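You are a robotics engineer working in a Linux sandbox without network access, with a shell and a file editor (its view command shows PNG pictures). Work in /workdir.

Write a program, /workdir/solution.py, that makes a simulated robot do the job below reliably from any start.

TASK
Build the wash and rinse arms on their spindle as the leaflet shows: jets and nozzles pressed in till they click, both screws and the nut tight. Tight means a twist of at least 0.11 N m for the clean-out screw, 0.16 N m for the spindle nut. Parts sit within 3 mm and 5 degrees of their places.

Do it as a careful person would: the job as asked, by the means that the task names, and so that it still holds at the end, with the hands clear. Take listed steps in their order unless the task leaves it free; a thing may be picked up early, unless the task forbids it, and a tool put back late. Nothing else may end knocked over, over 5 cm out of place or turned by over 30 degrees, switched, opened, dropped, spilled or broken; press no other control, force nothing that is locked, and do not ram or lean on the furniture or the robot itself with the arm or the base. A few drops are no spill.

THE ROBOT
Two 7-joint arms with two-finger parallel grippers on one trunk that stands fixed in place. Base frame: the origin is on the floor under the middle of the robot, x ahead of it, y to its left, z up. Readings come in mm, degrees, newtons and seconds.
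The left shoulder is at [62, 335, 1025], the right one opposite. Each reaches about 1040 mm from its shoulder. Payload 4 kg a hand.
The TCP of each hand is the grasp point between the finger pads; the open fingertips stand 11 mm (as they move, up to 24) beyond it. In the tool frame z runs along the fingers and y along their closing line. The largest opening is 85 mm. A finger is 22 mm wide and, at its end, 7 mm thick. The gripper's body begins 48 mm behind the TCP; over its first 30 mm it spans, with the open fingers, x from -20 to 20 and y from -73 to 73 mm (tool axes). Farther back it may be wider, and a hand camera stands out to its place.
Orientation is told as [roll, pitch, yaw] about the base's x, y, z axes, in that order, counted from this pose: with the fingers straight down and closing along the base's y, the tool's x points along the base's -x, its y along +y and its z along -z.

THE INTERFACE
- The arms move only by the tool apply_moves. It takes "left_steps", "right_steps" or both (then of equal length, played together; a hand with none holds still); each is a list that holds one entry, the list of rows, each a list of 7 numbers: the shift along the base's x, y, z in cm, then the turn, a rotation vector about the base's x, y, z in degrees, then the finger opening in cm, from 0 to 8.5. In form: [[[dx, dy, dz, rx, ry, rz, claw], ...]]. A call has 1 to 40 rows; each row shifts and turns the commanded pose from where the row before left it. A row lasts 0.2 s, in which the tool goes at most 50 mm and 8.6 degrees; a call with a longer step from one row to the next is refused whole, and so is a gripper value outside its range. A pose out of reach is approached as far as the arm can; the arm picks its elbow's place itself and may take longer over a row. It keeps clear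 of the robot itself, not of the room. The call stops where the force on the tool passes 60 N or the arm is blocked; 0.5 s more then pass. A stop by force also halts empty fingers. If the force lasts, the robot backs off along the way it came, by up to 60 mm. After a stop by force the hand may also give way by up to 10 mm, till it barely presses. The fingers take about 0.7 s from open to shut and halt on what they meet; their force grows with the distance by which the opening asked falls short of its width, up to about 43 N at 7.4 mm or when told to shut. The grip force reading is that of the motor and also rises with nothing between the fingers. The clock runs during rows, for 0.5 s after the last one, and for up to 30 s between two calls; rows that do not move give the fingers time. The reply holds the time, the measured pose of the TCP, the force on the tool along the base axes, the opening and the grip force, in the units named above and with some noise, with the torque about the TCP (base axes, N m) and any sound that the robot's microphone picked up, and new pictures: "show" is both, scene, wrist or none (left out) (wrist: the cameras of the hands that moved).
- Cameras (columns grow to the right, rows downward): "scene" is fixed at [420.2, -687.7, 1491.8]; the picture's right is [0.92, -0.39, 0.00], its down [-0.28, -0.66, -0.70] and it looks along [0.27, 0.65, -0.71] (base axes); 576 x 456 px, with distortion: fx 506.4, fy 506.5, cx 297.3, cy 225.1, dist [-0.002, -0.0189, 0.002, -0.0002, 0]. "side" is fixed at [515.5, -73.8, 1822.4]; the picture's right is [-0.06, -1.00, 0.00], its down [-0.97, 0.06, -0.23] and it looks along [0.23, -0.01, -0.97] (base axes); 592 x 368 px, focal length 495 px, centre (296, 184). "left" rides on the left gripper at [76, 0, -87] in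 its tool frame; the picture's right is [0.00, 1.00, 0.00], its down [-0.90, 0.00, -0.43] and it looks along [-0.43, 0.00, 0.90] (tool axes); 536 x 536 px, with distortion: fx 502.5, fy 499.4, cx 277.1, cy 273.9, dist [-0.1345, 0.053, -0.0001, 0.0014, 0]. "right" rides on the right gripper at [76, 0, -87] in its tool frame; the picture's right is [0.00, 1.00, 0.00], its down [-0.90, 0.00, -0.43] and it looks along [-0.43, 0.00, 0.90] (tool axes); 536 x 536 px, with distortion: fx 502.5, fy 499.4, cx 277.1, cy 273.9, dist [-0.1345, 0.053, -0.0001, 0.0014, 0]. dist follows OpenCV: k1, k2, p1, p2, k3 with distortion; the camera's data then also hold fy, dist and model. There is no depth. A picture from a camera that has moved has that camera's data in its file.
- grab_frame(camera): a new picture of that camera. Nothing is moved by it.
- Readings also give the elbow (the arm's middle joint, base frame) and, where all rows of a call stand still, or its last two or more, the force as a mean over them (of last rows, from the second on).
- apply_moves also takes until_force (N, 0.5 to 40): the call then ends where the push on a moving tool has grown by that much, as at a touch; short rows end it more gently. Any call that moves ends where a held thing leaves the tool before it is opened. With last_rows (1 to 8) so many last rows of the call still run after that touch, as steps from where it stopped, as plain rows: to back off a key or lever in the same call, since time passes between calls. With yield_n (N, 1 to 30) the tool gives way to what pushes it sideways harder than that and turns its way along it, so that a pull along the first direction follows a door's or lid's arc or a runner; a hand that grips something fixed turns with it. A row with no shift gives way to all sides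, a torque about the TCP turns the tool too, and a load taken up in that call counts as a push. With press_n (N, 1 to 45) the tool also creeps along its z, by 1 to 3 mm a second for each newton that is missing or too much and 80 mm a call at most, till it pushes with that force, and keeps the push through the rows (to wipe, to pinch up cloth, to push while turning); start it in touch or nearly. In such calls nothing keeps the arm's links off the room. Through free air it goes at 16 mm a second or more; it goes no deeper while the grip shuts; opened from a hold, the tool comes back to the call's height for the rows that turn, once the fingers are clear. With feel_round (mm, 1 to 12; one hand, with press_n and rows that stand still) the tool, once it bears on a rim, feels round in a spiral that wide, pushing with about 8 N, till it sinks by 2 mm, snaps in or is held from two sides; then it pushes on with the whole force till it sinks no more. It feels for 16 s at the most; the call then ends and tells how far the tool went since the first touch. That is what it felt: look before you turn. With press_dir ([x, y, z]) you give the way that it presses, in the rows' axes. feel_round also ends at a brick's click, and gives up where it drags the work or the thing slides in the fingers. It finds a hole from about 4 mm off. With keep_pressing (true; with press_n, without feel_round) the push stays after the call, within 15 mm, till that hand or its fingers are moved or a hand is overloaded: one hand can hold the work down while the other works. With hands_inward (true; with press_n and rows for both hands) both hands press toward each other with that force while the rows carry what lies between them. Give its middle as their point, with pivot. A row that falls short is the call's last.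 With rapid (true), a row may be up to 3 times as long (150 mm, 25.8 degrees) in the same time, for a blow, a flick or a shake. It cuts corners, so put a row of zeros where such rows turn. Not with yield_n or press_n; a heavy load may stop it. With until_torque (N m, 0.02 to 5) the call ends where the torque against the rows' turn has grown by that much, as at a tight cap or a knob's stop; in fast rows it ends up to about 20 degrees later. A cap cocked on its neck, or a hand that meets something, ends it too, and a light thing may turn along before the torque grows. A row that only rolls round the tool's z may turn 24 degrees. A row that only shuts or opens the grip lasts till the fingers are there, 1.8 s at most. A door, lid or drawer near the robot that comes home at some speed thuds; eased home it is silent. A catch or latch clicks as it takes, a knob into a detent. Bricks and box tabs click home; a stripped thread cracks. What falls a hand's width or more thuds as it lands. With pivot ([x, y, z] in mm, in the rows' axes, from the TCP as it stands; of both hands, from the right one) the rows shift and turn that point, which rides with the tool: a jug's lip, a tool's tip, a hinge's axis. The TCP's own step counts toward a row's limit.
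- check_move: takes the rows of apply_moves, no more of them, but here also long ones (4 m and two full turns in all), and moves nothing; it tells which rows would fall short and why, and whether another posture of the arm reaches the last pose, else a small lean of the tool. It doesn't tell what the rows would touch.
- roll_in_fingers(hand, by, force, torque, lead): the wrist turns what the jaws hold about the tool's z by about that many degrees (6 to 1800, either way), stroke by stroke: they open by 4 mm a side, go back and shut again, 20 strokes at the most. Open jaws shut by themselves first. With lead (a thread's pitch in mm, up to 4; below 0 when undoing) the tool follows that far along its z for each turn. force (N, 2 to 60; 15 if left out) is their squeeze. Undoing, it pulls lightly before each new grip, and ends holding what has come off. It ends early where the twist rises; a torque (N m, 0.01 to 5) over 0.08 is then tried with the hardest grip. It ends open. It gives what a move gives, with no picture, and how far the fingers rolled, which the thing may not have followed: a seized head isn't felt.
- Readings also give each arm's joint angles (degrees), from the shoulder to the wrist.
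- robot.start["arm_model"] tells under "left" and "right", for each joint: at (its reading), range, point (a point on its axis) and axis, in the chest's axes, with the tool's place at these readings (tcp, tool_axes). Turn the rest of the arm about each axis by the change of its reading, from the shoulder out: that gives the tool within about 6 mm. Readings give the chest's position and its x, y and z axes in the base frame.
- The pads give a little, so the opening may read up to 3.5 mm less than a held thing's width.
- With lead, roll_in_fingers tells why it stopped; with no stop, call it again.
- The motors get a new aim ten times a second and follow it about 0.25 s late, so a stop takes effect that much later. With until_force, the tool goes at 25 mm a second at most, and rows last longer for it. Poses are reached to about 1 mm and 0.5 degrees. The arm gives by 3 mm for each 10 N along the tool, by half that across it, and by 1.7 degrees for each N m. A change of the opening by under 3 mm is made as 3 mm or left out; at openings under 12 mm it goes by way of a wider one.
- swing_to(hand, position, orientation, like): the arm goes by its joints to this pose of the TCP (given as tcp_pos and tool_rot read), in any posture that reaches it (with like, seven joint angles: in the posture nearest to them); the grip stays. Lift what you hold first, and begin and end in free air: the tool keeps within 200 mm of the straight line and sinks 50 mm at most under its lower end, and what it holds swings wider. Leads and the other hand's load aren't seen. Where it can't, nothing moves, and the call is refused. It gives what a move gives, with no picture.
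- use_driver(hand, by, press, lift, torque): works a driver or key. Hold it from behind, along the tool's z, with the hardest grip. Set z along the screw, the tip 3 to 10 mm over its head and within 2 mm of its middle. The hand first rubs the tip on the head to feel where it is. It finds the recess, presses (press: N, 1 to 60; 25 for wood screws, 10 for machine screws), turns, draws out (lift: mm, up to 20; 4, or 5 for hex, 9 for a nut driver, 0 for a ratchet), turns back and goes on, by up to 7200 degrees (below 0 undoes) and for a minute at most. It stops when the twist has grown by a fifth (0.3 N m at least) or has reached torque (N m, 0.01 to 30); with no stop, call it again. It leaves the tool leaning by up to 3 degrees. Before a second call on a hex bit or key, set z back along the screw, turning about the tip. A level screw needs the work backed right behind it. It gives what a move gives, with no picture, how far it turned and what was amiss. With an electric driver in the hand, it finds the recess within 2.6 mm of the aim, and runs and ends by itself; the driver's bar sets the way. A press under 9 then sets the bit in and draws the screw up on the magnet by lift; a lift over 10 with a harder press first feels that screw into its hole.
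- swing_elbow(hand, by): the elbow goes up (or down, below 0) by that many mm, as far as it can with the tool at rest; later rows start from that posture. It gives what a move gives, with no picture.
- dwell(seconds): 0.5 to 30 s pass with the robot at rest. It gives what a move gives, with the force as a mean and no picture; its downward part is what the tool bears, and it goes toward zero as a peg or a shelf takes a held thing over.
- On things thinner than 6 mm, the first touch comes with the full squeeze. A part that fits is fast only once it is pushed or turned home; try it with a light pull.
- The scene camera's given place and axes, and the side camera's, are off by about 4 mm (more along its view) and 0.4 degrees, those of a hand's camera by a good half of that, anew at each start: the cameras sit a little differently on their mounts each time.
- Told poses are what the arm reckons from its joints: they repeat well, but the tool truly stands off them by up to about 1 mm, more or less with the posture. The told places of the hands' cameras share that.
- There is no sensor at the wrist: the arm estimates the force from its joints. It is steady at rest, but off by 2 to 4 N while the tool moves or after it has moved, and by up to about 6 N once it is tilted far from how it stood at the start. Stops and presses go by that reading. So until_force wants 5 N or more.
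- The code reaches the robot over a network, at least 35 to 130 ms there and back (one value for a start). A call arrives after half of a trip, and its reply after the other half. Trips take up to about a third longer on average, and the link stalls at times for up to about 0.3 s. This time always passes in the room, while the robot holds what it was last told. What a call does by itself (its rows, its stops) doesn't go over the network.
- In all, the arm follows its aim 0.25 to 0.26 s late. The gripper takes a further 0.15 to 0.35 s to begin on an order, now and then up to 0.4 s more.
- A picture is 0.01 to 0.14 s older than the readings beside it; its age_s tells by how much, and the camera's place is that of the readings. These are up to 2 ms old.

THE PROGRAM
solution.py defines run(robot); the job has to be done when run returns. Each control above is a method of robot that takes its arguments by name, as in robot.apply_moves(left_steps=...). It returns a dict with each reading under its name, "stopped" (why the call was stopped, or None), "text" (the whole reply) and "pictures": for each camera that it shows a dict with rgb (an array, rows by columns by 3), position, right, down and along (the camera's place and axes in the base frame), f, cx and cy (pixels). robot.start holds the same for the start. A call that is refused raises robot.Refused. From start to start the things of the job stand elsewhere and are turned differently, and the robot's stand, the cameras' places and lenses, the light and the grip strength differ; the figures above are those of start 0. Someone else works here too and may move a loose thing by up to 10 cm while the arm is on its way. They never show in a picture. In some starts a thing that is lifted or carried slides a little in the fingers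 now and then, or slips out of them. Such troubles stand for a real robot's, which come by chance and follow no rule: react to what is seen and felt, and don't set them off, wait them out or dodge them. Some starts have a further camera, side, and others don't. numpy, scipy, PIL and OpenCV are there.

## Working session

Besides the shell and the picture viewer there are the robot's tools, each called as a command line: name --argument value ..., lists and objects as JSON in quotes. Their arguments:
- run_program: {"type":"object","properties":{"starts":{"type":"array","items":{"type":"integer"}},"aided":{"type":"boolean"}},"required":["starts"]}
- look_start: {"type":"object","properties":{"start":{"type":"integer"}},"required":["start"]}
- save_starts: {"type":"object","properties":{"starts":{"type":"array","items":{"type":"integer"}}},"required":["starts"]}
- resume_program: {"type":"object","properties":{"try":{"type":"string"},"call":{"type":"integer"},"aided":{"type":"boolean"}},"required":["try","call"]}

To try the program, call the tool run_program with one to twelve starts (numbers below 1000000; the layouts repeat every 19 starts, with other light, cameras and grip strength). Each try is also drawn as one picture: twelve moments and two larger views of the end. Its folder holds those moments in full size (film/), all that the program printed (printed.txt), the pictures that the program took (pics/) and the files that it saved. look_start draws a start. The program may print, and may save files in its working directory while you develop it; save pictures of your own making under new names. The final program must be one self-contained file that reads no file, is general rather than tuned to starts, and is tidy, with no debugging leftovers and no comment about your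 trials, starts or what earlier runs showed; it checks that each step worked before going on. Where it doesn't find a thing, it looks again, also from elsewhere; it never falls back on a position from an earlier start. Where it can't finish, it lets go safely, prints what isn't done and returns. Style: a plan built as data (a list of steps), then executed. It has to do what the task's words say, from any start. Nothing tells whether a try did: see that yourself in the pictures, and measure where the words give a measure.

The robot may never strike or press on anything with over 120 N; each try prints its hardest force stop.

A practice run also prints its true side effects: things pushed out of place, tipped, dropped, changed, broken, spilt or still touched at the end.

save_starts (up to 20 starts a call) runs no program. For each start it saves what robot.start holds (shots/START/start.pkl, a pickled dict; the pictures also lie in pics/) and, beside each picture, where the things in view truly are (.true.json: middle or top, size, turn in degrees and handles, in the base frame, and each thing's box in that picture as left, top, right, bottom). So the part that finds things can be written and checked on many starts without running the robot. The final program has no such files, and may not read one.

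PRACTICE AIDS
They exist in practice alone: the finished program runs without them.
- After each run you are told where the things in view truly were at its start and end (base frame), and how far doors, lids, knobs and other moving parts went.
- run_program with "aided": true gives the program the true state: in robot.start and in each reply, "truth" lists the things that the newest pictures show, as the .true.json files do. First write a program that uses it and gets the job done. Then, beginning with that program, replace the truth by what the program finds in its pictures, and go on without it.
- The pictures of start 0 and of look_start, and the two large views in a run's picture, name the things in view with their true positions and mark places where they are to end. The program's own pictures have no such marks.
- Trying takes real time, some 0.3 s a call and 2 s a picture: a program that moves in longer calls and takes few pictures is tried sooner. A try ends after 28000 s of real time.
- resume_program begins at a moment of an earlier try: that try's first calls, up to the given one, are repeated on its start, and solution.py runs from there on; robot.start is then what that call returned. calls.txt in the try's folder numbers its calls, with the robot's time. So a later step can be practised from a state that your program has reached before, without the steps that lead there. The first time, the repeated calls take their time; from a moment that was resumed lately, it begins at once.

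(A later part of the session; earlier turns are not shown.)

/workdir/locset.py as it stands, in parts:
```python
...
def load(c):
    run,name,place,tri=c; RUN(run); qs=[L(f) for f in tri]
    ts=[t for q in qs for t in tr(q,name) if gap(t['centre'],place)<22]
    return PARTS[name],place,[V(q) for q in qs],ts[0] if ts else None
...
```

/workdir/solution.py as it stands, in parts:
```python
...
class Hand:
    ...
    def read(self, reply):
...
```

```bash
cd /workdir; cmp solution.py final_072.py && echo same; for r in 072_start424 072_start425 072_start435; do echo $r; grep "swing_to\|check_move" runs/$r/calls.txt | sed 's/ s / /' | tr '\n' ';'; echo; done; python - <<'EOF'
import glob,json,os,numpy as np
for f in sorted(glob.glob('runs/072_start424/pics/*_right.json')):
    n=int(os.path.basename(f)[:3])
    if 380<=n<=520:
        q=json.load(open(f)); print(n,np.round(q['position']).astype(int).tolist(),end='; ')
EOF
```

```text
same
072_start424
1 7.9 swing_to;8 20.3 swing_to;42 64.3 swing_to;66 99.2 swing_to;366 705.9 swing_to;395 748.5 swing_to;431 806.5 swing_to;460 849.3 swing_to;496 906.4 swing_to;525 949.9 swing_to;561 1006.6 swing_to;590 1050.4 swing_to;626 1106.7 swing_to;
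072_start425
1 8.4 swing_to;8 20.2 swing_to;45 66.4 swing_to;72 103.3 swing_to;391 744.1 swing_to;559 993.8 swing_to;585 1051.0 swing_to;586 1051.1 check_move;593 1076.0 swing_to;594 1076.1 check_move;600 1090.9 swing_to;616 1120.9 swing_to;617 1121.0 check_move;624 1137.3 swing_to;625 1137.4 check_move;632 1150.9 swing_to;765 1370.3 swing_to;
072_start435
1 8.4 swing_to;8 20.9 swing_to;43 68.7 swing_to;70 106.4 swing_to;191 489.6 swing_to;207 515.2 swing_to;208 515.3 check_move;215 528.8 swing_to;216 532.0 swing_to;247 576.3 swing_to;248 576.4 check_move;255 591.5 swing_to;256 591.6 check_move;263 610.4 swing_to;279 643.2 swing_to;280 643.3 check_move;287 663.3 swing_to;288 663.5 check_move;295 678.2 swing_to;520 1003.6 swing_to;799 1439.4 swing_to;
383 [662, -80, 1151]; 391 [662, -81, 1150]; 394 [612, -344, 1145]; 397 [821, -262, 935]; 403 [820, -264, 944]; 409 [726, -271, 1130]; 412 [736, -344, 1130]; 416 [740, -132, 1131]; 419 [576, -342, 1131]; 422 [581, -138, 1130]; 425 [740, -555, 1130]; 428 [582, -550, 1131]; 435 [661, -81, 1150]; 440 [726, -270, 1131]; 443 [736, -344, 1131]; 446 [739, -133, 1130]; 449 [577, -343, 1130]; 452 [581, -137, 1131]; 455 [739, -554, 1131]; 458 [582, -549, 1130]; 465 [662, -81, 1150]; 473 [660, -81, 1151]; 477 [725, -270, 1130]; 480 [736, -344, 1130]; 483 [739, -132, 1130]; 486 [577, -344, 1130]; 489 [580, -136, 1130]; 492 [739, -555, 1131]; 495 [582, -550, 1130]; 503 [661, -81, 1150]; 507 [726, -269, 1130]; 510 [736, -343, 1130]; 513 [739, -132, 1131]; 516 [576, -343, 1131]; 519 [581, -138, 1131]; 
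```

View /workdir/runs/072_start424/film.png

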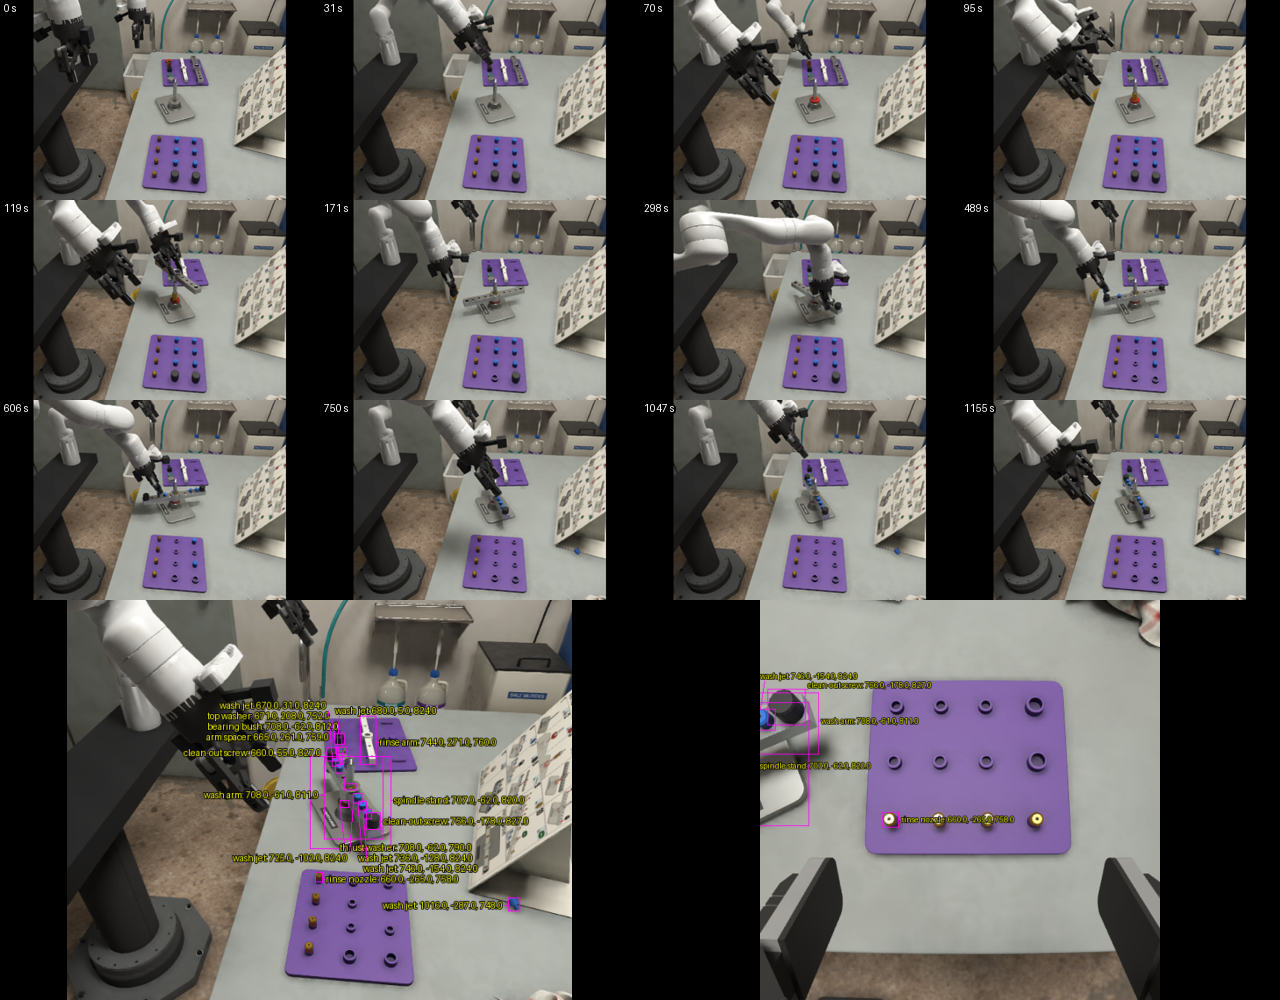

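```bash
cd /workdir && cmp solution.py final_072.py && echo "identical to tested version" && python -c "import ast;ast.parse(open('solution.py').read());print('parses')" && wc -l solution.py && grep -nE "open\(|pickle|np\.load|imread|truth|imwrite|\.save\(" solution.py | head
```

```text
identical to tested version
parses
1537 solution.py
```

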